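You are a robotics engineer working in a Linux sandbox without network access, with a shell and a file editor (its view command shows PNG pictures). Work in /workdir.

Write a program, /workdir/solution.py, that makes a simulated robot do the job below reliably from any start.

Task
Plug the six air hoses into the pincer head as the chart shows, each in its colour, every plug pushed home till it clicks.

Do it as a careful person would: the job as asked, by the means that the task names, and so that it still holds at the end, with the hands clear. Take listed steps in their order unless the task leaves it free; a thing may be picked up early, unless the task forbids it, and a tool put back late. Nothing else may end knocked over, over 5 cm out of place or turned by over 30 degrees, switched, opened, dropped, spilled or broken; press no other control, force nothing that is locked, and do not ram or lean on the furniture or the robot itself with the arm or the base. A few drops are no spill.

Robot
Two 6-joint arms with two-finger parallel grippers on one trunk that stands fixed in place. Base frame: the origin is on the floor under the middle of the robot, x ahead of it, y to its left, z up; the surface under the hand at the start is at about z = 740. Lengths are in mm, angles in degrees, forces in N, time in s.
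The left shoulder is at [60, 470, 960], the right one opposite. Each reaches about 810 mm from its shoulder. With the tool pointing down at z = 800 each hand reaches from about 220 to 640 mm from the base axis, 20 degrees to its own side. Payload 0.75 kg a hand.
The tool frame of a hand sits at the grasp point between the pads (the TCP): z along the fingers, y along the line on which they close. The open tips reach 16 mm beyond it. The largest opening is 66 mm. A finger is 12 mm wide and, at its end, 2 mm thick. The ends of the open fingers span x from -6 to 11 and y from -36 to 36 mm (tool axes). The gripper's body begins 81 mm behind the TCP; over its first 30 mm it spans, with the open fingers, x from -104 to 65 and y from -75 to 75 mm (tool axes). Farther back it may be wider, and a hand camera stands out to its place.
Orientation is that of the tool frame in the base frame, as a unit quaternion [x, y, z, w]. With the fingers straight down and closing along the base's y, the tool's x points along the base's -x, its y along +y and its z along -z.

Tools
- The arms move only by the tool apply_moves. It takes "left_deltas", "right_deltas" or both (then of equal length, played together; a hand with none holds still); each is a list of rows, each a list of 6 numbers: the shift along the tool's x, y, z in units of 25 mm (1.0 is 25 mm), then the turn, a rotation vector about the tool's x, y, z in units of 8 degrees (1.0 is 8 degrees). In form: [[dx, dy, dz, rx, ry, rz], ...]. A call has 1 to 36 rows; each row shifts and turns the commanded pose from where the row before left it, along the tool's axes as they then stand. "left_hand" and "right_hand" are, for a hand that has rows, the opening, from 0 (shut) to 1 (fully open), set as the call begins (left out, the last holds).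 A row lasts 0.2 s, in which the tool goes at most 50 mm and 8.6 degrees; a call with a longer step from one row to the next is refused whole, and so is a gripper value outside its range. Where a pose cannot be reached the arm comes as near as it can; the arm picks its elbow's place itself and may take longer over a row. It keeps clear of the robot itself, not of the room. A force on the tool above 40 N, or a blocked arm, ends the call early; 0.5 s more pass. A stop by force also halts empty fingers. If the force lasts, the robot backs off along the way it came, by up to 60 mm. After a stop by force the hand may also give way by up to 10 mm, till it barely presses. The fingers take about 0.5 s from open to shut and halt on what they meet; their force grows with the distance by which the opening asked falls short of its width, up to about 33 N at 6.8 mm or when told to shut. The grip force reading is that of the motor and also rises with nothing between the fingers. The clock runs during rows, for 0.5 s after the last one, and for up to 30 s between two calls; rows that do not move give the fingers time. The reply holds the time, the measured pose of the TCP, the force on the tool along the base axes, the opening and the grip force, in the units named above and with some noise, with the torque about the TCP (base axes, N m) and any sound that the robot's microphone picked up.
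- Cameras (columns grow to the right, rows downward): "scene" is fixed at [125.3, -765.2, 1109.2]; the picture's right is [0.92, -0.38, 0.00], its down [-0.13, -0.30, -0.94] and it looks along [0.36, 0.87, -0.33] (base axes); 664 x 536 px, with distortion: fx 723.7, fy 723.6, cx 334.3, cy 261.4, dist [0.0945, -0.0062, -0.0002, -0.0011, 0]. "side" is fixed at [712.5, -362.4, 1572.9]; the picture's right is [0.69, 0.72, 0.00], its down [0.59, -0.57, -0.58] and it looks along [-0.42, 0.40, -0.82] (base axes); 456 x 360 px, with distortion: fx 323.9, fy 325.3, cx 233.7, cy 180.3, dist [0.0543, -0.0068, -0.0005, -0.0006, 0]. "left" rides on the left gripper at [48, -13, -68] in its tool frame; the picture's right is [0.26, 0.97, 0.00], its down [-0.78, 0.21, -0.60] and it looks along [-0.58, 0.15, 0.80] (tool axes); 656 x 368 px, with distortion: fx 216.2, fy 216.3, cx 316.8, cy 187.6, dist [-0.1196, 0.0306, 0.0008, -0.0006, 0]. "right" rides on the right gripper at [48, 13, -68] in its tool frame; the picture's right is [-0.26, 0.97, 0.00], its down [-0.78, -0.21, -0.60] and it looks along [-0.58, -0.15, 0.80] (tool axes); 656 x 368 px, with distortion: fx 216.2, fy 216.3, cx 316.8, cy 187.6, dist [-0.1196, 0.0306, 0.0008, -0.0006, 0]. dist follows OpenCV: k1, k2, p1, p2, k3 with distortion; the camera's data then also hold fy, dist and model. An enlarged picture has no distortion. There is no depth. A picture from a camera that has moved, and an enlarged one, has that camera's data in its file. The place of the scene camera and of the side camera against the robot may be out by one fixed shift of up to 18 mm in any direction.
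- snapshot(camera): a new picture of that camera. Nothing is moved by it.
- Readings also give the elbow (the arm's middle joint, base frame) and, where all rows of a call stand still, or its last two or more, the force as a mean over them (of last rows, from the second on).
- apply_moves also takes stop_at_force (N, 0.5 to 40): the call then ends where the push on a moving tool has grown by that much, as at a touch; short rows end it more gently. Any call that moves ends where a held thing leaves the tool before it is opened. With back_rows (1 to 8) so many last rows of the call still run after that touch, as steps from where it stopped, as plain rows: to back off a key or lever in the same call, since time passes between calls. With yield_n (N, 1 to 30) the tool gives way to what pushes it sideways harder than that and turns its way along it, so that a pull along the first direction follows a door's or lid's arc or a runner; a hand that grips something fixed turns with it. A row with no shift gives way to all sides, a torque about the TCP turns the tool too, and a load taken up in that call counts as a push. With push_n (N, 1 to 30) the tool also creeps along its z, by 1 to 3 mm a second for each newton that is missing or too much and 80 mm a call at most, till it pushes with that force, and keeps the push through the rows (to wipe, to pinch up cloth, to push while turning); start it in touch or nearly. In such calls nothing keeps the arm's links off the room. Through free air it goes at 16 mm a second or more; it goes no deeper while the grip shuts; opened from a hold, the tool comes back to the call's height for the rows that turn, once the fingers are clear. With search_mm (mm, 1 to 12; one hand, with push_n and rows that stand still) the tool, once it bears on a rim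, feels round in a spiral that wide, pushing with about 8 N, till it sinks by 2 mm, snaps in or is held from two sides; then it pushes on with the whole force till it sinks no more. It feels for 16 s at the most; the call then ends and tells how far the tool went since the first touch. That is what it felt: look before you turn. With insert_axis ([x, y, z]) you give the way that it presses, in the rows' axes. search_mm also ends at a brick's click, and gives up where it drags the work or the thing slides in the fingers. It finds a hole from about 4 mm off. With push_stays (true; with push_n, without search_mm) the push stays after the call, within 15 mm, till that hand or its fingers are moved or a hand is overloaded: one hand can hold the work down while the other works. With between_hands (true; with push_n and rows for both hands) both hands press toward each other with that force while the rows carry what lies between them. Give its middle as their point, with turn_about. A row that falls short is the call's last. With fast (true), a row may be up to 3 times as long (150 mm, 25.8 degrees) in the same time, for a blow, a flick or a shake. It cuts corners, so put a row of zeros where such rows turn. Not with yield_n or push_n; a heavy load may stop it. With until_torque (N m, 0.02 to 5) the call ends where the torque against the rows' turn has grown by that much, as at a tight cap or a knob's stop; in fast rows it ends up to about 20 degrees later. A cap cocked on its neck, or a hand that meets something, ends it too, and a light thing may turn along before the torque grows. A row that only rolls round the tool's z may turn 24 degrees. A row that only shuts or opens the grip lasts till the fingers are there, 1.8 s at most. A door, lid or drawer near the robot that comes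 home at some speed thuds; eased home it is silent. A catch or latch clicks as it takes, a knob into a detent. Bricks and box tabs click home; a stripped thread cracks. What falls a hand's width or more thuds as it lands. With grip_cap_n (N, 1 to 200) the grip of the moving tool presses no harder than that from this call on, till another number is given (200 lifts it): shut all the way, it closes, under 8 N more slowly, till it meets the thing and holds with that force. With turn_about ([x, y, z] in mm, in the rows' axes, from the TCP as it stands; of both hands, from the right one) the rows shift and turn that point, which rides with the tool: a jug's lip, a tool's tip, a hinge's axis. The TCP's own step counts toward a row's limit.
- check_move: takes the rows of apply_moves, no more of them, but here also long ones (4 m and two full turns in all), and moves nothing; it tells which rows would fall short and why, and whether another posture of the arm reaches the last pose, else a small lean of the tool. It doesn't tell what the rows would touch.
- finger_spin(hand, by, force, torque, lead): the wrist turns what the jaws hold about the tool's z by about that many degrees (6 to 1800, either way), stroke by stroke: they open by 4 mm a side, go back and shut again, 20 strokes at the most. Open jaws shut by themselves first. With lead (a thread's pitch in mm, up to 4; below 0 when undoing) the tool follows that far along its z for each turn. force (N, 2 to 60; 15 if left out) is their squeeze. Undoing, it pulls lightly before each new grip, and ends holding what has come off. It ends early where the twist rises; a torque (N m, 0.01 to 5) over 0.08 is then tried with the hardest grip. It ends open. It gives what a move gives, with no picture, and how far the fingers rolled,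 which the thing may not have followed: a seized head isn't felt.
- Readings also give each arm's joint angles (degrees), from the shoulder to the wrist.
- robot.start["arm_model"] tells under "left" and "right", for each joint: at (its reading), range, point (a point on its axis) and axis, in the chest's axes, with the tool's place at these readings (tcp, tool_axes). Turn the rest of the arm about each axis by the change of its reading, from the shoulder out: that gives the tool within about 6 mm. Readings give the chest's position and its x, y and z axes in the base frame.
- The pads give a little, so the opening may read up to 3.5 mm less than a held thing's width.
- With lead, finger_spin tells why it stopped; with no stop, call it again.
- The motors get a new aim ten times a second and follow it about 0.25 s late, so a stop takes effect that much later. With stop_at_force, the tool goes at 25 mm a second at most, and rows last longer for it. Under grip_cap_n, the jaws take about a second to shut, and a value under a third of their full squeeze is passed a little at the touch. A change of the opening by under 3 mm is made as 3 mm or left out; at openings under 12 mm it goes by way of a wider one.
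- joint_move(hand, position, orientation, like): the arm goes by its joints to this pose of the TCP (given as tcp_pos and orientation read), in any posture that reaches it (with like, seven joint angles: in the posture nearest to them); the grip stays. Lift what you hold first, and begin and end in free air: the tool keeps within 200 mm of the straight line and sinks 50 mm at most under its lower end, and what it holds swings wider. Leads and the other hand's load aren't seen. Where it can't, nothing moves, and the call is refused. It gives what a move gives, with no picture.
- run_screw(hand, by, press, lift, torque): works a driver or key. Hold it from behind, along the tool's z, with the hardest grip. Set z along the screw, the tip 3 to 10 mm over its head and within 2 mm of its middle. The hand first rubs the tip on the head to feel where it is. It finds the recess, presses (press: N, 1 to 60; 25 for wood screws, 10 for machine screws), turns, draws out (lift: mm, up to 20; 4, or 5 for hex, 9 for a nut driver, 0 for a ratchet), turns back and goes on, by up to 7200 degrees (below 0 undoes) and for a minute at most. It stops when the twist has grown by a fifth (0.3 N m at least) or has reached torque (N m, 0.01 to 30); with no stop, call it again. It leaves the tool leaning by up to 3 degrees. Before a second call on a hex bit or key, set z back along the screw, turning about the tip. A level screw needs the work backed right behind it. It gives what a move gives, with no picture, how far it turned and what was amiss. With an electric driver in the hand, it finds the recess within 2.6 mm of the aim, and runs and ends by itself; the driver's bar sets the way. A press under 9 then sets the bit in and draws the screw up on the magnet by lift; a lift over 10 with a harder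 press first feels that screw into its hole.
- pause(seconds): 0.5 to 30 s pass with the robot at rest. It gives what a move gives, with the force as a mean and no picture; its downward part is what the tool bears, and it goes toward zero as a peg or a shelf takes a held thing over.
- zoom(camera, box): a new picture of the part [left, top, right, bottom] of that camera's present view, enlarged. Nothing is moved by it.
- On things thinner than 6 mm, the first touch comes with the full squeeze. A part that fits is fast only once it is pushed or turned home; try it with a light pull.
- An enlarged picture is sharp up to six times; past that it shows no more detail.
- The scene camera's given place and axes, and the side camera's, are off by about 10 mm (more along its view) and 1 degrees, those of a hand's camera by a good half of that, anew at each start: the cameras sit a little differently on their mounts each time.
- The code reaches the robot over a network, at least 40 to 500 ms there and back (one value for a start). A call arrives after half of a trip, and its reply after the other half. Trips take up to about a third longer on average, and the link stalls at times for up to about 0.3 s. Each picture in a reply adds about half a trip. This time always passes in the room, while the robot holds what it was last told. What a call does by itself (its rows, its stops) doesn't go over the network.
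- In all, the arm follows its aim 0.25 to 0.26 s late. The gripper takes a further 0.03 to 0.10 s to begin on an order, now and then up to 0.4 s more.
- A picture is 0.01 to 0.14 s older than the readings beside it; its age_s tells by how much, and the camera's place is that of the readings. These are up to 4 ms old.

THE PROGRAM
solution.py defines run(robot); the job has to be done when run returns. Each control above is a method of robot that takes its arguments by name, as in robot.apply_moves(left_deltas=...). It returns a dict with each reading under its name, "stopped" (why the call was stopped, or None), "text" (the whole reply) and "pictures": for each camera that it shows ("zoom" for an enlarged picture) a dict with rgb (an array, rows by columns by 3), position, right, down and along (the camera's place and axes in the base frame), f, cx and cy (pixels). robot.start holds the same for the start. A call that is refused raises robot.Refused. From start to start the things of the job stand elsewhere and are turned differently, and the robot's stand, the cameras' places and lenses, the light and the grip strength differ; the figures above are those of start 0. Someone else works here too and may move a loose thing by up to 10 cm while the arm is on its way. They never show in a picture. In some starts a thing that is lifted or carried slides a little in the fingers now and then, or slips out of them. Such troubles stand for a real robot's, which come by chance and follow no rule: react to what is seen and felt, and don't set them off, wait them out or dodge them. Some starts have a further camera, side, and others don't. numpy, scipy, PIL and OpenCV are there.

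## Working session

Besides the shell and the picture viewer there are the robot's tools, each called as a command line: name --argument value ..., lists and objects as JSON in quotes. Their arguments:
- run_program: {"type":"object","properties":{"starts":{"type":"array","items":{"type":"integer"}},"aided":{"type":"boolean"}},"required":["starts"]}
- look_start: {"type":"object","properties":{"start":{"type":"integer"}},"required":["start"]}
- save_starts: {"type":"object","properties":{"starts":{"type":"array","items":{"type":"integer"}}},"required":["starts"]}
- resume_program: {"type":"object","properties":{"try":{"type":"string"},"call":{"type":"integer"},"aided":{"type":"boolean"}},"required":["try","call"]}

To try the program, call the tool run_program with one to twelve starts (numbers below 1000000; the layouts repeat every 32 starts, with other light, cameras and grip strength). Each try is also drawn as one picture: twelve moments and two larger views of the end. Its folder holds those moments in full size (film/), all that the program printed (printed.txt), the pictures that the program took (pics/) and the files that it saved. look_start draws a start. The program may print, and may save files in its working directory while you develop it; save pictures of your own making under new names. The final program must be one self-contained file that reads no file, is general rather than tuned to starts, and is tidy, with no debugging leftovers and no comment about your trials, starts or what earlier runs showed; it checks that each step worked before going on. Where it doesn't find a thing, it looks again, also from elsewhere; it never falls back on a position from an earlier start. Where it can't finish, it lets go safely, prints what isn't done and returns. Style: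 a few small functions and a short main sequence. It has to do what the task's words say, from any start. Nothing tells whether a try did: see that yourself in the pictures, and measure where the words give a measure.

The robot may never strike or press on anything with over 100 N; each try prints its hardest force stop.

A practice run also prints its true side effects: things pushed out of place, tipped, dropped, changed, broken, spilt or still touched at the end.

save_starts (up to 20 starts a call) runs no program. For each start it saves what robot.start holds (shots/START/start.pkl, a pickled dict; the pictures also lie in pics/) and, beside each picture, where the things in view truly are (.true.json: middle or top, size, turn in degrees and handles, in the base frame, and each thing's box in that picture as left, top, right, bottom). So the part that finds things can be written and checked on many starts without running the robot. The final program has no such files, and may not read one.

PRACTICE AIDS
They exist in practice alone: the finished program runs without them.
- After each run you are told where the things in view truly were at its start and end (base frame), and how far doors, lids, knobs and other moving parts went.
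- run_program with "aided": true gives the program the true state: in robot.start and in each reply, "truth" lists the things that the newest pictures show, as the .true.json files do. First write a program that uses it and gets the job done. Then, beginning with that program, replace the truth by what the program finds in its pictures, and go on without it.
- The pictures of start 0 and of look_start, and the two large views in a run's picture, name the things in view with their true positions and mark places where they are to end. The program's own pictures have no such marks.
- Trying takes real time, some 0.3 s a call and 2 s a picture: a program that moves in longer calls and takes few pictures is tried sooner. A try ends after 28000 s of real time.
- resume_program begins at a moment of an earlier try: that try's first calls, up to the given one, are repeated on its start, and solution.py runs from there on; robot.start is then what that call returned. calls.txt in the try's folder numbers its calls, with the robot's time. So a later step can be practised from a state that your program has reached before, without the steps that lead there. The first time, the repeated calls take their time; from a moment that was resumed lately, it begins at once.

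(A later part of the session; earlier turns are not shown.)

```bash
cd /workdir && sed -n 1,420p solution.py
```

```text
"""Plug the six air hoses into the pincer head.

The hand cameras find the head by its ports, and both arms are calibrated against it. For each hose, one hand
picks up a plug and lets the hose hang, the other takes the free plug, and each starts its plug in its port.
Then the plugs are pushed home from behind till they click, and the head is looked over.
"""
import contextlib
import functools

import cv2
import numpy as np
from scipy.optimize import least_squares, linear_sum_assignment
from scipy.spatial.transform import Rotation

# The chart in working order: the middle pincer first, and red before the blue that arches over it.
CHART = [("3", "TOE red"), ("5", "TOE blue"),
         ("2", "LEFT red"), ("1", "LEFT blue"),
         ("4", "RIGHT red"), ("6", "RIGHT blue")]
SPARE = "4"  # while it is free, a plug can stand in this port to change hands

# The head's frame: origin in the middle of the numbered row, x towards the pincers, z up.
PORTS = {str(i + 1): (0, 100 - 40 * i) for i in range(6)}
PORTS.update({f"{name} {colour}": (x, y) for colour, x in (("red", 67), ("blue", 132))
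              for name, y in (("LEFT", 95), ("TOE", 0), ("RIGHT", -95))})
PORTS = {name: np.array([x, y, 0.0]) for name, (x, y) in PORTS.items()}
HOLES = np.array(list(PORTS.values()))
TABLE = -43.0
# Solid parts as (x from, x to, y from, y to, top).
BLOCKS = np.array([(-52, 215, -148, 148, -35), (-47, 16, -118, 118, 0)]
                  + [(50, 148, y - 18, y + 18, 0) for y in (-95, 0, 95)]
                  + [(148, 215, y - 14, y + 14, -6) for y in (-95, 0, 95)], float)
CHART_ROOM = np.array([(x, 450, -260, 260, top) for x, top in ((255, 55), (295, 155), (335, 240))], float)


# ---------------------------------------------------------------- geometry

X, Y, Z = np.eye(3)


def frame(R=np.eye(3), p=(0, 0, 0)):
    M = np.eye(4)
    M[:3, :3], M[:3, 3] = R, p
    return M


def inv(M):
    return frame(M[:3, :3].T, -M[:3, :3].T @ M[:3, 3])


def rot(axis, degrees=1):
    return cv2.Rodrigues(np.radians(degrees) * np.asarray(axis, float))[0]


def to_vec(M):
    return np.r_[M[:3, 3], np.degrees(cv2.Rodrigues(M[:3, :3])[0].ravel())]


def from_vec(v):
    return frame(rot(v[3:]), v[:3])


def apply(M, points):
    return np.asarray(points) @ M[:3, :3].T + M[:3, 3]


def shifted(M, v):
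    return frame(M[:3, :3], M[:3, 3] + v)


def norm(v):
    return np.linalg.norm(v, axis=-1)


def unit(v):
    return v / (norm(v)[..., None] + 1e-12)


def heading(v):
    return np.degrees(np.arctan2(v[1], v[0]))


def leaning(yaw, tilt, roll=0):
    """Fingers down, leaning by tilt towards yaw; the camera is underneath at roll 0, on top at 180."""
    return rot(Z, yaw) @ rot(Y, -tilt) @ np.diag([-1.0, 1, -1]) @ rot(Z, roll)


# ---------------------------------------------------------------- kinematics

SIGN = {"left": -1, "right": 1}
UPPER, FORE, HAND = np.hypot(300, 60), 300.0, 199.7
LOW, HIGH = np.array([[-170, -100, 5, -168, 12, -168], [170, 68, 172, 168, 121, 168.0]])
REACH = 596
STAND = np.array([172, 825])  # the robot's own stand reaches this far ahead and this high
STIFFNESS = np.array([50, 270, 225, 45, 45, 15.0])


def shoulder(side):
    return np.array([60, -470 * SIGN[side], 960.0])


def forward(side, q):
    s = SIGN[side]
    upper = rot(Z, s * q[0]) @ rot(Y, q[1])
    fore = upper @ rot(Y, q[2])
    R = fore @ rot(Z, s * q[3]) @ rot(Y, q[4]) @ rot(Z, s * q[5])
    return frame(R, shoulder(side) + upper @ [60, 0, 300] + FORE * fore[:, 2] + HAND * R[:, 2])


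def inverse(side, M):
    """Joint angles with the elbow up and the wrist unflipped; a pose too far away is approached."""
    s, w = SIGN[side], M[:3, 3] - HAND * M[:3, 2] - shoulder(side)
    d = min(norm(w), REACH + 6)
    zenith = np.arctan2(norm(w[:2]), w[2])
    upper = np.degrees(zenith - np.arccos((UPPER ** 2 + d * d - FORE ** 2) / (2 * UPPER * d)) - np.arctan(0.2))
    fore = np.degrees(zenith + np.arccos((FORE ** 2 + d * d - UPPER ** 2) / (2 * FORE * d)))
    R = (rot(Z, heading(w)) @ rot(Y, fore)).T @ M[:3, :3]
    return np.array([s * heading(w), upper, fore - upper, s * heading(R[:2, 2]),
                     np.degrees(np.arccos(np.clip(R[2, 2], -1, 1))), s * heading(R[2, :2] * [-1, 1])])


def lead_for(side, q, point, force):
    """Degrees by which the joints must be aimed ahead for a point of the tool to push with this force."""
    torques = [(apply(forward(side, q + e), point) - apply(forward(side, q - e), point)) @ force / 1000 / np.radians(2)
               for e in np.eye(6)]
    return np.degrees(torques / STIFFNESS)


@functools.lru_cache
def hand_outline(opening):
    """Points on the hand's outer edges in the tool frame."""
    w, edges = opening / 2, []
    for y in (-27, 0, 27):
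        edges += [[(-40, y, -80), (-104, y, -98), (-116, y, -121), (-75, y, -140), (-35, y, -200)],
                  [(30, y, -75), (54, y, -72), (62, y, -83), (35, y, -200)]]
    for s, t in ((1, 1), (1, -1), (-1, 1), (-1, -1)):
        edges += [[(4 + 5 * t, s * (w + 2), 16), (3 + 13 * t, s * (w + 13), -13), (28 * t, s * (w + 21), -50),
                   (24 * t, 77 * s, -73), (24 * t, 77 * s, -99)], [(4 + 5 * t, s * w, 16), (28 * t, s * w, -50)]]
    return np.vstack([np.linspace(a, b, 6) for edge in edges for a, b in zip(edge, edge[1:])])


# ---------------------------------------------------------------- arms

class Trouble(Exception):
    """A step did not work out."""


def camera_pose(picture):
    U, _, V = np.linalg.svd(np.array([picture["right"], picture["down"], picture["along"]]).T)
    return frame(U @ V, picture["position"])


class Arm:
    """One arm in the head's frame. Its true pose is the reading corrected by the calibration."""

    def __init__(self, robot, side, plugged):
        self.robot, self.side, self.sign, self.plugged = robot, side, SIGN[side], plugged
        self.lens, self.gaps = robot.start["pictures"][side], [np.zeros(3)]
        self.read(robot.start)
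        self.base, self.offsets = frame(p=(-400, 0, TABLE - 740)), np.zeros(6)
        turn = inv(self.tcp) @ camera_pose(self.lens)
        self.mount = self.nominal_mount = frame(turn[:3, :3], (47.5, 12.6 * self.sign, -67.6))
        self.other = self.held = self.port = self.pushing = None
        self.misses = []

    def read(self, reply):
        """Take in a reply. The TCP's reading is shifted to agree with the places that pictures give."""
        turn = Rotation.from_quat(reply[self.side + "_orientation"]).as_matrix()
        self.tcp = frame(turn, reply[self.side + "_tcp_pos"])
        self.reading = inverse(self.side, shifted(self.tcp, np.median(self.gaps, 0)))
        self.force = np.array(reply.get(self.side + "_mean force", reply[self.side + "_contact_force"]))
        self.width = reply[self.side + "_gripper_width"]
        self.reply = reply

    @property
    def q(self):
        return self.reading + self.offsets

    @property
    def pose(self):
        return self.at(self.q)

    @property
    def plug(self):
        """The held plug in the head's frame (held is the same in the tool's frame)."""
        return self.held.moved(self.pose)

    def at(self, q):
        return self.base @ forward(self.side, q)

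    def joints(self, M):
        return inverse(self.side, inv(self.base) @ M)

    def room(self, M):
        """About how many degrees the arm is from a joint limit or from its stand; negative if out of reach."""
        reading = self.joints(M) - self.offsets
        stretch = REACH - norm(apply(inv(self.base) @ M, -HAND * Z) - shoulder(self.side))
        stand = (apply(forward(self.side, reading), hand_outline(66))[:, [0, 2]] - STAND).max(1).min()
        return min((reading - LOW).min(), (HIGH - reading).min(), stretch / 2, stand / 2)

    def with_wrist(self, q, position):
        """Keep the wrist angles of q and bring the TCP to position with the first three joints."""
        q = q.copy()
        for _ in range(10):
            q[:3] += 0.7 * (self.joints(frame(self.at(q)[:3, :3], position)) - q)[:3]
        return q

    def rows(self, waypoints, step, start=None):
        """Rows through joint waypoints. Starting from the measured pose takes up what the joints lag."""
        rows, q0 = [], self.reading if start is None else start - self.offsets
        for q1 in np.reshape(waypoints, (-1, 6)) - self.offsets:
            gap = to_vec(inv(forward(self.side, q0)) @ forward(self.side, q1))
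            n = int(max(norm(gap[:3]) / step, norm(gap[3:]) / 6.5, abs(q1 - q0).max() / 10)) + 1
            poses = [forward(self.side, q) for q in np.linspace(q0, q1, n + 1)]
            rows += [(to_vec(inv(a) @ b) / [25, 25, 25, 8, 8, 8]).tolist() for a, b in zip(poses, poses[1:])]
            q0 = q1
        return rows

    def play(self, waypoints, opening=None, still=1, step=30, start=None):
        options = {} if opening is None else {self.side + "_hand": opening / 66}
        send({self: self.rows(waypoints, step, start)}, still, **options)

    def line(self, M):
        """Joint waypoints that take the TCP along a straight line."""
        gap = to_vec(inv(self.pose) @ M)
        n = int(max(norm(gap[:3]) / 20, norm(gap[3:]) / 6)) + 1
        return [self.joints(self.pose @ from_vec(gap * k / n)) for k in range(1, n + 1)]

    def straight(self, M, **options):
        self.play(self.line(M), **options)

    def settle(self, M, tolerance=1.0, tries=5):
        """Reach M precisely. Every joint arrives the way it turns in a descent, so its friction repeats."""
        q = self.joints(M)
        rise = self.joints(shifted(M, 8 * Z)) - q
        back = q + rise + np.where(abs(rise) > 0.05, np.sign(rise), -1) * [1.2, 1.0, 0.9, 1.0, 1.0, 1.0]
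        for attempt in range(tries):
            start = self.q if attempt < 2 else (self.q + q) / 2
            self.play([back, back, *np.linspace(back, q, 4)], start=start)
            if norm((self.pose[:3, 3] - M[:3, 3]) * [1, 1, 0.6]) < tolerance:
                break

    def zoom(self, box):
        """An undistorted picture with the calibrated camera pose."""
        picture = self.robot.zoom(camera=self.side, box=[int(b) for b in box])["pictures"]["zoom"]
        tcp = camera_pose(picture) @ inv(self.nominal_mount)
        self.gaps.append(tcp[:3, 3] - self.tcp[:3, 3])
        reading = inverse(self.side, tcp)
        return View(picture, reading, self.at(reading + self.offsets) @ self.mount)

    def look(self, point, radius):
        """An enlarged picture round a point."""
        p = apply(inv(self.pose @ self.mount), point)
        rows, columns = self.lens["rgb"].shape[:2]
        half = np.clip(radius * self.lens["f"] / p[2], 55, 240) * np.array([1, rows / columns])
        middle = p[:2] / p[2] * self.lens["f"] + [self.lens["cx"], self.lens["cy"]]
        middle = np.clip(middle, half, [columns, rows] - half)
        return self.zoom(np.r_[middle - half, middle + half])


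def send(rows, still=1, **options):
    """Play the rows of one arm or of both. A stop, or a plug that is no longer held, is trouble."""
    first = next(iter(rows))
    count = max(map(len, rows.values())) + still
    for i in range(0, count, 36):
        deltas = {arm.side + "_deltas": (own + [[0.0] * 6] * count)[i:min(i + 36, count)] for arm, own in rows.items()}
        try:
            reply = first.robot.apply_moves(**deltas, **options)
        except first.robot.Refused as refusal:
            raise Trouble(f"a move was refused: {refusal}")
        for arm in (first, first.other):
            arm.read(reply)
        if "snap" in reply["text"] and first.pushing:
            first.plugged[first.pushing] = True
        lost = [arm for arm in (first, first.other) if arm.held and arm.width < 8]
        for arm in lost:
            arm.held = None
        if lost or reply["stopped"]:
            raise Trouble(reply["stopped"] or "a plug slipped out of the fingers")


def both_arms(robot):
    plugged = {}  # the ports with a plug in them, and whether it has clicked
    left, right = Arm(robot, "left", plugged), Arm(robot, "right", plugged)
    left.other, right.other = right, left
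    return {"left": left, "right": right}


# ---------------------------------------------------------------- pictures

class View:
    """A picture and the pose of the camera that took it."""

    def __init__(self, picture, reading, pose):
        self.rgb, self.f = picture["rgb"], picture["f"]
        self.centre = np.array([picture["cx"], picture["cy"]])
        self.reading, self.pose = reading, pose
        self.smooth = cv2.GaussianBlur(self.rgb.astype(np.float32), (0, 0), 0.8)

    @property
    def eye(self):
        return self.pose[:3, 3]

    def project(self, points, pose=None):
        p = apply(inv(self.pose if pose is None else pose), points)
        return p[..., :2] / np.maximum(p[..., 2:], 1) * self.f + self.centre

    def rays(self, pixels):
        p = (np.asarray(pixels, float) - self.centre) / self.f
        return np.concatenate([p, np.ones_like(p[..., :1])], -1) @ self.pose[:3, :3].T

    def on_level(self, pixels, z):
        d = self.rays(pixels)
        return self.eye + d * (z - self.eye[2]) / d[..., 2:]

    def sample(self, pixels, image=None):
        """Colours (or another image) at these pixels; NaN outside the picture."""
        image = self.smooth if image is None else image
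        u = pixels.reshape(-1, pixels.shape[-2], 2).astype(np.float32)
        parts = [cv2.remap(image, v, None, cv2.INTER_LINEAR, borderValue=(np.nan,) * 3)
                 for v in np.array_split(u, len(u) // 30000 + 1)]
        return np.concatenate(parts).reshape(pixels.shape[:-1] + image.shape[2:])


def dark_spots(view, size=27):
    """Centres of small, dark, elliptical spots."""
    grey = cv2.GaussianBlur(view.rgb.astype(np.float32).max(2), (0, 0), 0.7)
    around = cv2.morphologyEx(grey, cv2.MORPH_CLOSE, cv2.getStructuringElement(cv2.MORPH_ELLIPSE, (size, size)))
    mask = ((grey < 0.68 * around) & (around > 50)).astype(np.uint8)
    spots = []
    for contour in cv2.findContours(mask, cv2.RETR_LIST, cv2.CHAIN_APPROX_NONE)[0]:
        if len(contour) >= 8:
            middle, (a, b), _ = cv2.fitEllipse(contour)
            if 0.3 * b < a and b < size and abs(cv2.contourArea(contour) / (np.pi * a * b / 4) - 1) < 0.1:
                spots.append(middle)
    return np.reshape(spots, (-1, 2))


def hole_contrast(view, port):
    """How much brighter it is all round a port than in its middle: about 1 with a plug in it, over 2 if it is open."""
    middles = PORTS[port] + np.stack(np.meshgrid([-1, 0, 1], [-1, 0, 1], [0]), -1).reshape(-1, 1, 3)
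    rim = np.array([rot(Z, angle) @ X for angle in range(0, 360, 30)])
    inner, outer = (np.nan_to_num(view.sample(view.project(middles + r * rim))).min(-1) for r in (1.5, 5.3))
    return (np.percentile(outer, 20, axis=1) / (inner.max(1) + 1)).max()


def match_holes(view, camera, spots, index):
    """Refine the camera's pose in the head's frame, given the spot that shows each hole (-1: none)."""
    seen = index >= 0
    fit = least_squares(lambda v: (view.project(HOLES[seen], camera @ from_vec(v)) - spots[index[seen]]).ravel(),
                        np.zeros(6), loss="soft_l1", f_scale=0.4)
    camera = camera @ from_vec(fit.x)
    gaps = norm(view.project(HOLES, camera)[:, None] - spots)
    return camera, np.where(gaps.min(1) < 1.5, gaps.argmin(1), -1)


def find_head(view):
    """The camera's pose in the head's frame from the pattern of the ports, or None."""
    spots = dark_spots(view)
    if len(spots) < 6:
        return None
    seen = view.on_level(spots, 0) @ [1, 1j, 0]
    model, matches = HOLES @ [1, 1j, 0], set()
    for a, b in zip(*np.triu_indices(len(model), 1)):
        scale = (seen - seen[:, None]) / (model[b] - model[a])
        for i, j in zip(*np.nonzero((abs(abs(scale) - 1) < 0.22) & (abs(np.angle(scale)) < 0.5))):
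            gaps = abs((seen[i] + scale[i, j] * (model - model[a]))[:, None] - seen)
            index = np.where(gaps.min(1) < 8, gaps.argmin(1), -1)
            matches.add((np.clip(1 - gaps.min(1) / 8, 0, 1).sum(), tuple(index)))
    best, most = None, 5
    for index in list(dict.fromkeys(index for _, index in sorted(matches, reverse=True)))[:5]:
        camera, index = view.pose, np.array(index)
        for _ in range(2):
            if (index >= 0).sum() >= 5:
                camera, index = match_holes(view, camera, spots, index)
        found = index >= 0
        if found.sum() > most and found[6:].sum() >= 2 and found[:6].sum() >= 2:
            best, most = camera, found.sum()
    return best


# ---------------------------------------------------------------- plugs

TINT = {"red": np.array([1.0, -0.7, -0.3]), "blue": np.array([-0.8, -0.1, 0.9])}
TIP, RADIUS = 21.0, 6.8
HUE, DARK, ANY = range(3)


class Plug:
    """A plug's colour, its centre, and its axis, which points to the tip."""

    def __init__(self, colour, centre, axis, score=0):
        self.colour, self.centre, self.axis, self.score = colour, centre, axis, score

    def at(self, s):
        return self.centre + s * self.axis

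    def moved(self, M):
        return Plug(self.colour, apply(M, self.centre), M[:3, :3] @ self.axis, self.score)


def plug_edges():
    """Edges of a plug: along its axis, radius, place across it, outward step (along, radial), kind."""
    edges = []
    for t in np.linspace(-0.8, 0.8, 7):
        edges += [(s, RADIUS, t, out, 0, kind)
                  for s, out, kind in ((-8, 1, HUE), (3, -1, DARK), (5, 1, DARK), (9, 1, ANY))]
    for t in (-1, 1):
        edges += [(s, RADIUS, t, 0, 1, HUE) for s in (-16.5, -15, -13, -11, -9.5)]
        edges += [(s, RADIUS + s + 18, t, -0.7, 0.7, HUE) for s in (-19, -20)]
        edges += [(s, RADIUS, t, 0, 1, DARK) for s in (3.7, 4.3)] + [(s, RADIUS, t, 0, 1, ANY) for s in (6, 7, 8)]
        edges += [(s, 2.95, t, 0, 1, ANY) for s in (12, 14, 16, 18)] + [(20, 2, t, 0.7, 0.7, ANY)]
    return np.array(edges, float)


EDGES = plug_edges()


def on_plug(eye, centre, axis, places):
    """Points on the side of the plug that faces the eye, for many poses at once."""
    centre, axis = centre[..., None, :], axis[..., None, :]
```

```bash
cd /workdir && sed -n 421,830p solution.py
```

```text
    towards = eye - centre - ((eye - centre) * axis).sum(-1, keepdims=True) * axis
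    s, r, t = places.T[:3, :, None]
    angle = np.arcsin(t) * (1 - 2 / np.pi * r / np.maximum(norm(towards)[..., None], 20))
    return centre + s * axis + r * (np.cos(angle) * unit(towards) + np.sin(angle) * np.cross(axis, unit(towards)))


def edge_strength(view, colour, centre, axis, width):
    """For each pose and edge, how clearly the picture shows it (about 0 to 1)."""
    width = max(width, 1.2 * np.median(norm(centre - view.eye)) / view.f)
    step = np.c_[EDGES[:, 3:5], np.zeros(len(EDGES))] * width
    inner, outer = (view.sample(view.project(on_plug(view.eye, centre, axis, EDGES[:, :3] + k * step)))
                    for k in (-1, 1))
    change = np.nan_to_num(np.log((inner + 12) / (outer + 12)))
    return np.tanh(np.select([EDGES[:, 5] == HUE, EDGES[:, 5] == DARK],
                             [change @ TINT[colour] / 0.6, -change.mean(-1) / 0.5], norm(change) / 0.8))


def fit_plug(views, guess, spread, penalty=lambda centres, axes: 0, rounds=20):
    """Search round a guess for the pose whose edges show best in these views."""
    random = np.random.default_rng(0)
    mean, cov = np.r_[guess.centre, guess.axis], np.diag(np.square(np.repeat(spread, 3)))
    for width in np.r_[np.geomspace(1.2, 0.22, rounds - 4), [0.22] * 4]:
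        poses = random.multivariate_normal(mean, cov, 500)
        poses[0] = mean
        poses[:, 3:] = unit(poses[:, 3:])
        centres, axes = poses[:, :3], poses[:, 3:]
        scores = np.mean([edge_strength(view, guess.colour, centres, axes, width) for view in views], (0, 2))
        best = np.argsort(penalty(centres, axes) - scores)[:40]
        mean = poses[best].mean(0)
        cov = 0.25 * cov + 0.9 * np.cov(poses[best].T)
    return Plug(guess.colour, mean[:3], unit(mean[3:]), scores[best].mean())


# ---------------------------------------------------------------- moving about

def ground(points, plugged=(), margin=0, wary=False):
    """Height of the solids under these points, grown sideways by margin; if wary, with the hoses and the chart."""
    plugs = [(x - 7, x + 7, y - 7, y + 7, 31 + 50 * wary) for x, y, _ in (PORTS[name] for name in plugged)]
    boxes = np.vstack([BLOCKS, *plugs, *CHART_ROOM[:3 * wary]])
    p = np.asarray(points)[..., None, :2]
    inside = ((p > boxes[:, [0, 2]] - margin) & (p < boxes[:, [1, 3]] + margin)).all(-1)
    return np.where(inside, boxes[:, 4], TABLE).max(-1)


def clearance(M, opening, *surroundings):
    """Height of the hand above the things under it."""
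    points = apply(M, hand_outline(opening))
    return (points[:, 2] - ground(points, *surroundings)).min()


def route(arm, M, shares, gap):
    """Joint waypoints to M: the TCP on a straight line, raised where the hand needs it."""
    joints = arm.q + np.outer(shares, arm.joints(M) - arm.q)
    line = arm.pose[:3, 3] + np.outer(shares, (M - arm.pose)[:3, 3])
    poses = [arm.at(arm.with_wrist(q, p)) for q, p in zip(joints, line)]
    lack = [gap - clearance(pose, arm.width, arm.plugged, 20, True) for pose in poses]
    steps = abs(np.arange(len(shares)) - np.arange(len(shares))[:, None])
    lift = np.clip((lack - 15.0 * np.maximum(steps - 1, 0)).max(1), 0, None)
    return [arm.with_wrist(q, p + up * Z) for q, p, up in zip(joints, line, lift)] + [joints[-1]]


def travel(goals, gap=25, opening=None, still=1, gently=False):
    """Take one arm or both through free air to their goals; gently, so that what hangs from a hand does not swing."""
    n = 2 + int(max(max(norm((M - arm.pose)[:3, 3]) / 25, abs(arm.joints(M) - arm.q).max() / 5.5)
                    for arm, M in goals.items()))
    shares = np.polyval([6, -15, 10, 0, 0, 0], np.linspace(0, 1, 34)) if gently else np.linspace(0, 1, n)
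    options = {arm.side + "_hand": opening / 66 for arm in goals if opening and not arm.held}
    send({arm: arm.rows(route(arm, M, shares, gap), 30) for arm, M in goals.items()}, still, **options)


def facing(arm, R, point, distance, aside=0):
    """The tool pose with turn R whose camera sees the point above the fingers."""
    return frame(R, point - R @ apply(arm.mount, distance * unit(np.array([aside, -0.35, 1]))))


def viewpoint(arm, R, point, beside, aside=0):
    """The nearest pose facing a point that is within reach and clear of the other hand, which is to be at beside."""
    own, other = hand_outline(arm.width), apply(beside, hand_outline(arm.other.width))
    poses = (facing(arm, R, point, distance, aside) for distance in (200, 230, 260))
    return max(poses, key=lambda M: min(arm.room(M), 3) + min(norm(apply(M, own)[:, None] - other).min(), 30))


def overlook(arm, x=50, y=260):
    """A pose from which the hand's camera looks down on a place; y counts towards the arm's own side."""
    poses = (frame(leaning(yaw * arm.sign, 42, 180), (x - back, -(y + 100) * arm.sign, 150))
             for yaw in (90, 70) for back in (0, 30, 60, 90))
    return max(poses, key=lambda M: min(arm.room(M), 4))


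def park(*arms):
    """Take these arms out of the way, to where they see the loose hoses."""
    goals = {arm: overlook(arm) for arm in arms}
    if any(norm((M - arm.pose)[:3, 3]) > 20 for arm, M in goals.items()):
        travel(goals, gap=60, opening=66, still=3)


# ---------------------------------------------------------------- calibration

def locate_head(arms):
    """Find the head roughly and make it the origin for both arms. Gives the arm that saw it."""
    for side, x, y in (("left", 0, 40), ("right", 0, -40), ("left", 70, 110), ("right", 70, -110),
                       ("left", -60, 0), ("right", -60, 0)):
        arm = arms[side]
        travel({arm: frame(leaning(20 * arm.sign, 10), (x, y, 170))}, opening=66, still=3)
        view = arm.zoom([100, 0, 540, 250])
        camera = find_head(view)
        if camera is not None:
            change = camera @ inv(view.pose)
            for each in arms.values():
                each.base = frame(rot(Z, heading(change[:2, 0])), change[:3, 3] * [1, 1, 0]) @ each.base
            return arm
        park(arm)
    raise Trouble("the pincer head was not found")


def calibrate(arm):
    """Look at the ports from many sides; fit the arm's base, joint offsets and camera mount to that."""
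    sightings = []
    for yaw, tilt, roll in ((-30, 5, 0), (0, 30, 0), (0, 0, 0), (20, -20, 0), (50, 10, 0), (80, 30, 0), (90, 0, 0),
                            (110, 15, 0), (130, 25, 0), (130, 10, 180), (130, 40, 180), (100, 20, 180),
                            (95, 45, 180), (70, 40, 180), (0, 45, 180), (-10, 25, 180)):
        poses = [facing(arm, leaning(yaw * arm.sign, tilt, roll), np.array([x, y * arm.sign, 0]), distance)
                 for x, y, distance in ((50, -10, 190), (40, -40, 170), (40, -60, 210), (30, -70, 160), (0, -100, 190))]
        poses = [M for M in poses if arm.room(M) > 3 and clearance(M, 66, (), 30, True) > 50]
        if poses:
            travel({arm: poses[0]}, gap=55, opening=66, still=3)
            view = arm.zoom([110, 0, 530, 236])
            sightings.append((view.reading, find_head(view)))
    sightings = [(reading, camera) for reading, camera in sightings if camera is not None]
    if len(sightings) < 4:
        raise Trouble(f"the {arm.side} hand's camera did not see the head often enough")

    def residuals(x):
        gaps = [to_vec(inv(from_vec(x[:6]) @ arm.base @ forward(arm.side, reading + x[6:12])
                           @ arm.nominal_mount @ from_vec(x[12:])) @ camera) for reading, camera in sightings]
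        likely = [30, 30, 5, 0.5, 0.5, 5] + [1, 1, 1, 2, 2, 2] + [6, 6, 8, 0.8, 0.8, 0.8]
        return np.r_[np.ravel(np.multiply(gaps, [5, 5, 5, 20, 20, 20])), x / likely]

    fit = least_squares(residuals, np.zeros(18), loss="soft_l1", f_scale=2)
    x = fit.x
    arm.base, arm.offsets, arm.mount = from_vec(x[:6]) @ arm.base, x[6:12], arm.nominal_mount @ from_vec(x[12:])


def set_up(arms):
    park(*arms.values())
    first = locate_head(arms)
    for arm in sorted(arms.values(), key=lambda a: a is not first):
        calibrate(arm)
        park(arm)


# ---------------------------------------------------------------- finding loose plugs

def sleeve_spots(view, colour, distance):
    """Pixels where there is a patch of this colour as thick as a plug's sleeve."""
    scale = view.f / distance
    tint = np.clip(view.smooth @ TINT[colour] / np.percentile(view.smooth, 75), 0, None).astype(np.float32)
    disc = lambda mm: cv2.getStructuringElement(cv2.MORPH_ELLIPSE, (int(mm * scale) | 1,) * 2)
    thick = cv2.morphologyEx(tint, cv2.MORPH_OPEN, disc(6))
    patch = cv2.GaussianBlur(thick - cv2.morphologyEx(thick, cv2.MORPH_OPEN, disc(24)), (0, 0), 2 * scale)
    rows, columns = np.nonzero((patch == cv2.dilate(patch, disc(16))) & (patch > 0.06))
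    return np.c_[columns, rows][np.argsort(-patch[rows, columns])[:14]]


def resting(centres, axes):
    """A mild penalty for poses in which a plug would not lie flat on what is under it."""
    return 0.03 * np.tanh(abs(centres[:, 2] - ground(centres) - RADIUS) / 4) + 0.03 * np.tanh(abs(axes[:, 2]) / 0.1)


def plug_at(view, colour, pixel):
    """The best lying plug whose sleeve is at this pixel."""
    sleeves = [view.on_level(pixel, level + RADIUS) for level in (0, -35, TABLE)]
    sleeve = next((p for p in sleeves if ground(p, (), 3) + RADIUS >= p[2] - 1), sleeves[-1])
    poses = np.array([np.r_[sleeve + rot(Z, a) @ [13.5 + along, across, 0], rot(Z, a) @ X]
                      for a in range(0, 360, 12) for along in (-3, -1.5, 0, 1.5, 3) for across in (-2, 0, 2)])
    best = poses[edge_strength(view, colour, poses[:, :3], poses[:, 3:], 1.3).mean(1).argmax()]
    return fit_plug([view], Plug(colour, best[:3], best[3:]), (1.5, 0.1), resting, rounds=10)


def lying_plugs(arm, colour):
    """The plugs of this colour that lie under the hand's camera."""
    view = arm.zoom([90, 0, 566, 268])
    plugs = [plug_at(view, colour, pixel) for pixel in sleeve_spots(view, colour, view.eye[2] - TABLE)]
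    return [plug for plug in plugs
            if plug.score > 0.33 and plug.centre[0] < 315 and ground(plug.centre, arm.plugged, 12) <= 0]


def hose_beside(view, plug):
    """Whether a hose runs so close beside a lying plug that the fingers would take it along."""
    along, across = np.meshgrid(np.arange(-2, 12, 2), [-13, -11.5, -10, -8.5, 8.5, 10, 11.5, 13])
    points = plug.at(along[..., None]) + across[..., None] * np.cross(Z, plug.axis) - 4.3 * Z
    colours = np.nan_to_num(view.sample(view.project(points)))
    tints = np.max([colours @ tint for tint in TINT.values()], 0) / (colours.max(-1) + 12)
    return np.median(tints.max(0)) > 0.42


def survey(arms, colour, place):
    """The loose plugs of this colour that the arms see from where they are parked, or over another place."""
    plugs = []
    for arm in arms.values():
        if place:
            travel({arm: overlook(arm, *place)}, still=3)
        plugs += lying_plugs(arm, colour)
        park(arm)
    plugs.sort(key=lambda plug: -plug.score)
    return [plug for i, plug in enumerate(plugs) if all(norm(plug.centre - better.centre) > 15 for better in plugs[:i])]


def hanging_plug(views, colour, near):
    """The best plug that hangs near this point, or None. The second view tells how far it is from the first."""
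    first, second = views
    distance, plugs = norm(first.eye - near), []
    for ray in unit(first.rays(sleeve_spots(first, colour, distance))):
        axes = [rot(ray, angle) @ -Z for angle in (0, -35, 35)]
        guesses = [Plug(colour, first.eye + distance * ray + 13.5 * axis, axis) for axis in axes]
        seen = max((fit_plug([first], guess, (6, 0.1), rounds=14) for guess in guesses), key=lambda plug: plug.score)
        if seen.score > 0.25:
            centres = first.eye + np.outer(distance + np.arange(-70, 70), unit(seen.centre - first.eye))
            centre = centres[edge_strength(second, colour, centres, seen.axis + 0 * centres, 1.2).mean(1).argmax()]
            plugs.append(fit_plug(views, Plug(colour, centre, seen.axis), (1.5, 0.1)))
    return max((plug for plug in plugs if plug.score > 0.36), key=lambda plug: plug.score, default=None)


# ---------------------------------------------------------------- choosing how to hold things

FINGER_END, GRIP_AT, OPENING, HOVER, RELAY_COST = np.array([4.0, 0, 16.3]), -4.0, 24, 130, 50
GOOD_GRIP = Plug(None, np.array([8.5, 0, 14]), unit(np.array([0.743, 0, 0.669])))


def grasp_pose(plug, lean, bank):
    """The tool leans by lean towards the lying plug's tip and is banked about the plug's axis."""
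    pitch = np.degrees(np.arcsin(plug.axis[2]))
    R = rot(plug.axis, bank) @ leaning(heading(plug.axis), lean + pitch, 180)
    down = unit(R[:, 2] - (R[:, 2] @ plug.axis) * plug.axis)
    depth = RADIUS - 0.3 - 5 * abs(np.sin(np.radians(lean))) - (OPENING / 2 - 1) * abs(np.sin(np.radians(bank)))
    return frame(R, plug.at(GRIP_AT) + depth * down - R @ FINGER_END)


def best_grasp(arm, plug):
    """The cost and the style of the best way to take a lying plug. Only a lean of 42 will do for plugging in."""
    options = [(np.inf, None)]
    for lean, extra in ((42, 0), (20, 34), (0, 30), (-20, 40)):
        for bank in (0, -8, 8, -16, 16, -24, 24)[:7 if extra else 5]:
            M = grasp_pose(plug, lean, bank)
            if min(arm.room(M), arm.room(shifted(M, 30 * Z))) > 3 and clearance(M, OPENING, arm.plugged, 4) > -3:
                options.append((abs(bank) + extra, (lean, bank)))
    return min(options, key=lambda option: option[0])


def holding(held, yaw, tip, axis=-Z):
    """The tool pose, leaning towards yaw, that gives the held plug this axis and puts its tip at this point."""
    R = leaning(yaw, 90 - heading(held.axis[[0, 2]]))
    R = rot(np.degrees(np.cross(R @ held.axis, axis))) @ R
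    return frame(R, tip - R @ held.at(TIP))


def hovering(M):
    """From where to come down to M: above it and towards the arm, so as to stay beside the finished hoses."""
    return shifted(M, HOVER * Z - 45 * unit(M[:3, 2] * [1, 1, 0]))


def gap_towards(arm, port, direction):
    """How far from this port the next plug is in this direction."""
    others = (PORTS[name] - PORTS[port] for name in arm.plugged if name != port)
    in_line = (v @ direction for v in others if norm(np.cross(v, direction)) < 30)
    return min((distance for distance in in_line if distance > 0), default=np.inf)


def best_yaw(arm, port, neighbours=None, held=GOOD_GRIP, taking=False, upright=False):
    """The cost and the direction of the best way for this arm to lean over a port and push.
    In taking a plug out, the fingers must not pass over another plug: they would shut round its hose too.
    For a hose to stand upright, the hand has to come from behind the row, not from the side."""
    neighbours = [PORTS[name] for name in neighbours or arm.plugged if name != port]
    options, outline = [(np.inf, None)], hand_outline(OPENING)
    for yaw in range(-10 * arm.sign, 121 * arm.sign, 10 * arm.sign):
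        M = holding(held, yaw, PORTS[port] - 13 * Z)
        room = min(arm.room(M), arm.room(hovering(M)), arm.room(shifted(M, -30 * Z)) + 1)
        if room > 2:
            points = apply(M, outline[outline[:, 2] < -20])
            crowding = sum(np.exp(-(norm((points - p)[:, :2]) + 0.4 * (points[:, 2] - 30)).min() / 15)
                           for p in neighbours)
            trapping = taking and gap_towards(arm, port, rot(Z, yaw) @ -X) < 110
            dislike = abs(yaw * arm.sign - 20) / 2 if upright else abs(abs(yaw) - 70) / 15
            options.append((100 * crowding + 200 * trapping + 60 / room + dislike, yaw))
    return min(options, key=lambda option: option[0])


def efforts(arms, hoses):
    """What each end of each of these hoses, done in turn, costs in either hand. A row end can change hands."""
    cost, neighbours = {}, list(arms["left"].plugged)
    for number, ring in hoses:
        neighbours += [number, ring]
        cost.update({(arm, port): min(best_yaw(arm, port, neighbours)[0], 400)
                     for arm in arms.values() for port in (number, ring)})
        if SPARE not in neighbours:
            cost.update({(arm, number): min(cost[arm, number], cost[arm.other, number] + RELAY_COST)
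                         for arm in arms.values()})
    return cost


def pair_up(plugs):
    """Group the plugs by hose. Each comes with the side on which its partner lies: 1 left, -1 right, 0 unknown."""
    groups, rest = [], list(plugs)
    while rest:
        plug = rest.pop(0)
        groups.append([(plug, 0)])
        for other in rest:
            along, across = (other.centre - plug.centre) @ np.array([plug.axis, np.cross(Z, plug.axis)]).T
            if abs(along) < 20 and 30 < abs(across) < 62 and other.axis @ plug.axis > 0.8:
                groups[-1] = [(plug, np.sign(across)), (other, -np.sign(across))]
                rest.remove(other)
                break
    return groups


def misses(arm, plug):
    """How much has gone wrong for this arm at this lying plug."""
    return sum(norm(plug.centre - place) < 15 for place in arm.misses)


def ways_to_begin(arms, group, hoses, cost):
    """For each of these hoses, the best (cost, arm, plug, style, ports) to make it from this group of plugs."""
    ways = {hose: [(1000, None)] for hose in hoses}
    for plug, side in group:
        doubt = 250 * max(0, 0.45 - plug.score)
        bad_place = 60 * (ground(plug.centre, (), 5) > TABLE) + max(0, plug.centre[0] - 220) / 2
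        for arm in arms.values():
            grasp, style = best_grasp(arm, plug)
            for hose in hoses:
                for way, (own, other) in ((1, hose), (-1, hose[::-1])):
                    twisting = 100 if side == -way * arm.sign else 40 * (side == 0)
                    toppling = (way < 0) * (50 if "TOE" in own else 10)  # a middle hose would fall on other ports
                    picking = grasp + doubt + bad_place + 50 * misses(arm, plug)
                    plugging = twisting + toppling + cost[arm, own] + cost[arm.other, other]
                    ways[hose].append((picking + plugging, arm, plug, style, (own, other)))
    return [min(ways[hose], key=lambda way: way[0]) for hose in hoses]


def choose(arms, plugs, hoses):
    """How to begin the first hose so that suitable ones are left for the others of its colour, or None."""
    cost = efforts(arms, hoses)
    alike = [hose for hose in hoses if colour_of(hose) == colour_of(hoses[0])]
    table = [ways_to_begin(arms, group, alike, cost) for group in pair_up(plugs)]
    totals = np.reshape([[way[0] for way in row] for row in table], (-1, len(alike)))
    rows, columns = linear_sum_assignment(totals - 1000 * (np.arange(len(alike)) == 0))
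    ways = [table[row][0] for row in rows[columns == 0]]
    return next((way[1:] for way in ways if way[1]), None)


def colour_of(hose):
    return hose[1].split()[1]


# ---------------------------------------------------------------- picking a hose up

def shut_on(arm, plug):
    """Shut the fingers and make sure that the plug is between them."""
    arm.play([], opening=0, still=5)
    if not 10 < arm.width < 14.5:
        raise Trouble("the fingers missed the plug")
    held = plug.moved(inv(arm.pose))
    arm.held = Plug(plug.colour, held.centre * [1, 0, 1], unit(held.axis * [1, 0, 1]))


def draw_away(arm, M):
    """Rise to M by stages. If a hose holds the hand down, go most of the way back. Tells whether it got there."""
    origin, aim = arm.pose, arm.q
    for stage in np.array_split(arm.line(M), 3):
        arm.play(stage, start=aim)
        aim = stage[-1]
        if arm.force[2] < -8:
            arm.straight(shifted(origin, (M - origin)[:3, 3] * [0.55, 0.55, 0.25]), start=aim)
            return False
    return True


def get_free(arm):
    """Slip a hose off the hand: slide sideways, away from the head's middle, and rise; or else another way."""
    M = shifted(arm.pose, max(0, 55 - arm.pose[2, 3]) * Z)
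    ahead = unit(M[:3, 2] * [1, 1, 0])
    across = np.cross(ahead, Z)
    aside = across * np.sign(across @ (M[:3, 3] - 50 * X))
    for slide, further, tipping in ((50 * aside, -40, 0), (23 * ahead, 47, 20), (-50 * aside, -40, 0)):
        with contextlib.suppress(Trouble):
            arm.straight(shifted(M, slide))
            if draw_away(arm, frame(rot(across, tipping) @ M[:3, :3], M[:3, 3] + slide + further * ahead + 85 * Z)):
                return


def let_go(arm):
    """Open the fingers and draw them back."""
    arm.held = None
    arm.play([], opening=max(arm.width, 28), still=3)
    arm.pushing = None
    if not draw_away(arm, shifted(arm.pose, -60 * arm.pose[:3, 2] + 30 * Z)):
        get_free(arm)


def pick(arm, plug, style):
    """Check a lying plug from close by and take it. Tells whether it was fit to take."""
    first_time = not misses(arm, plug)
    arm.misses.append(plug.centre)
    travel({arm: shifted(grasp_pose(plug, *style), 30 * Z)}, gap=15, opening=OPENING, still=3)
    view = arm.look(plug.centre, 50)
    plug = fit_plug([view], plug, (3, 0.1), resting)
    if plug.score < 0.4:
        return False
    if first_time and hose_beside(view, plug):
        arm.misses += 3 * [plug.centre]
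        return False
```

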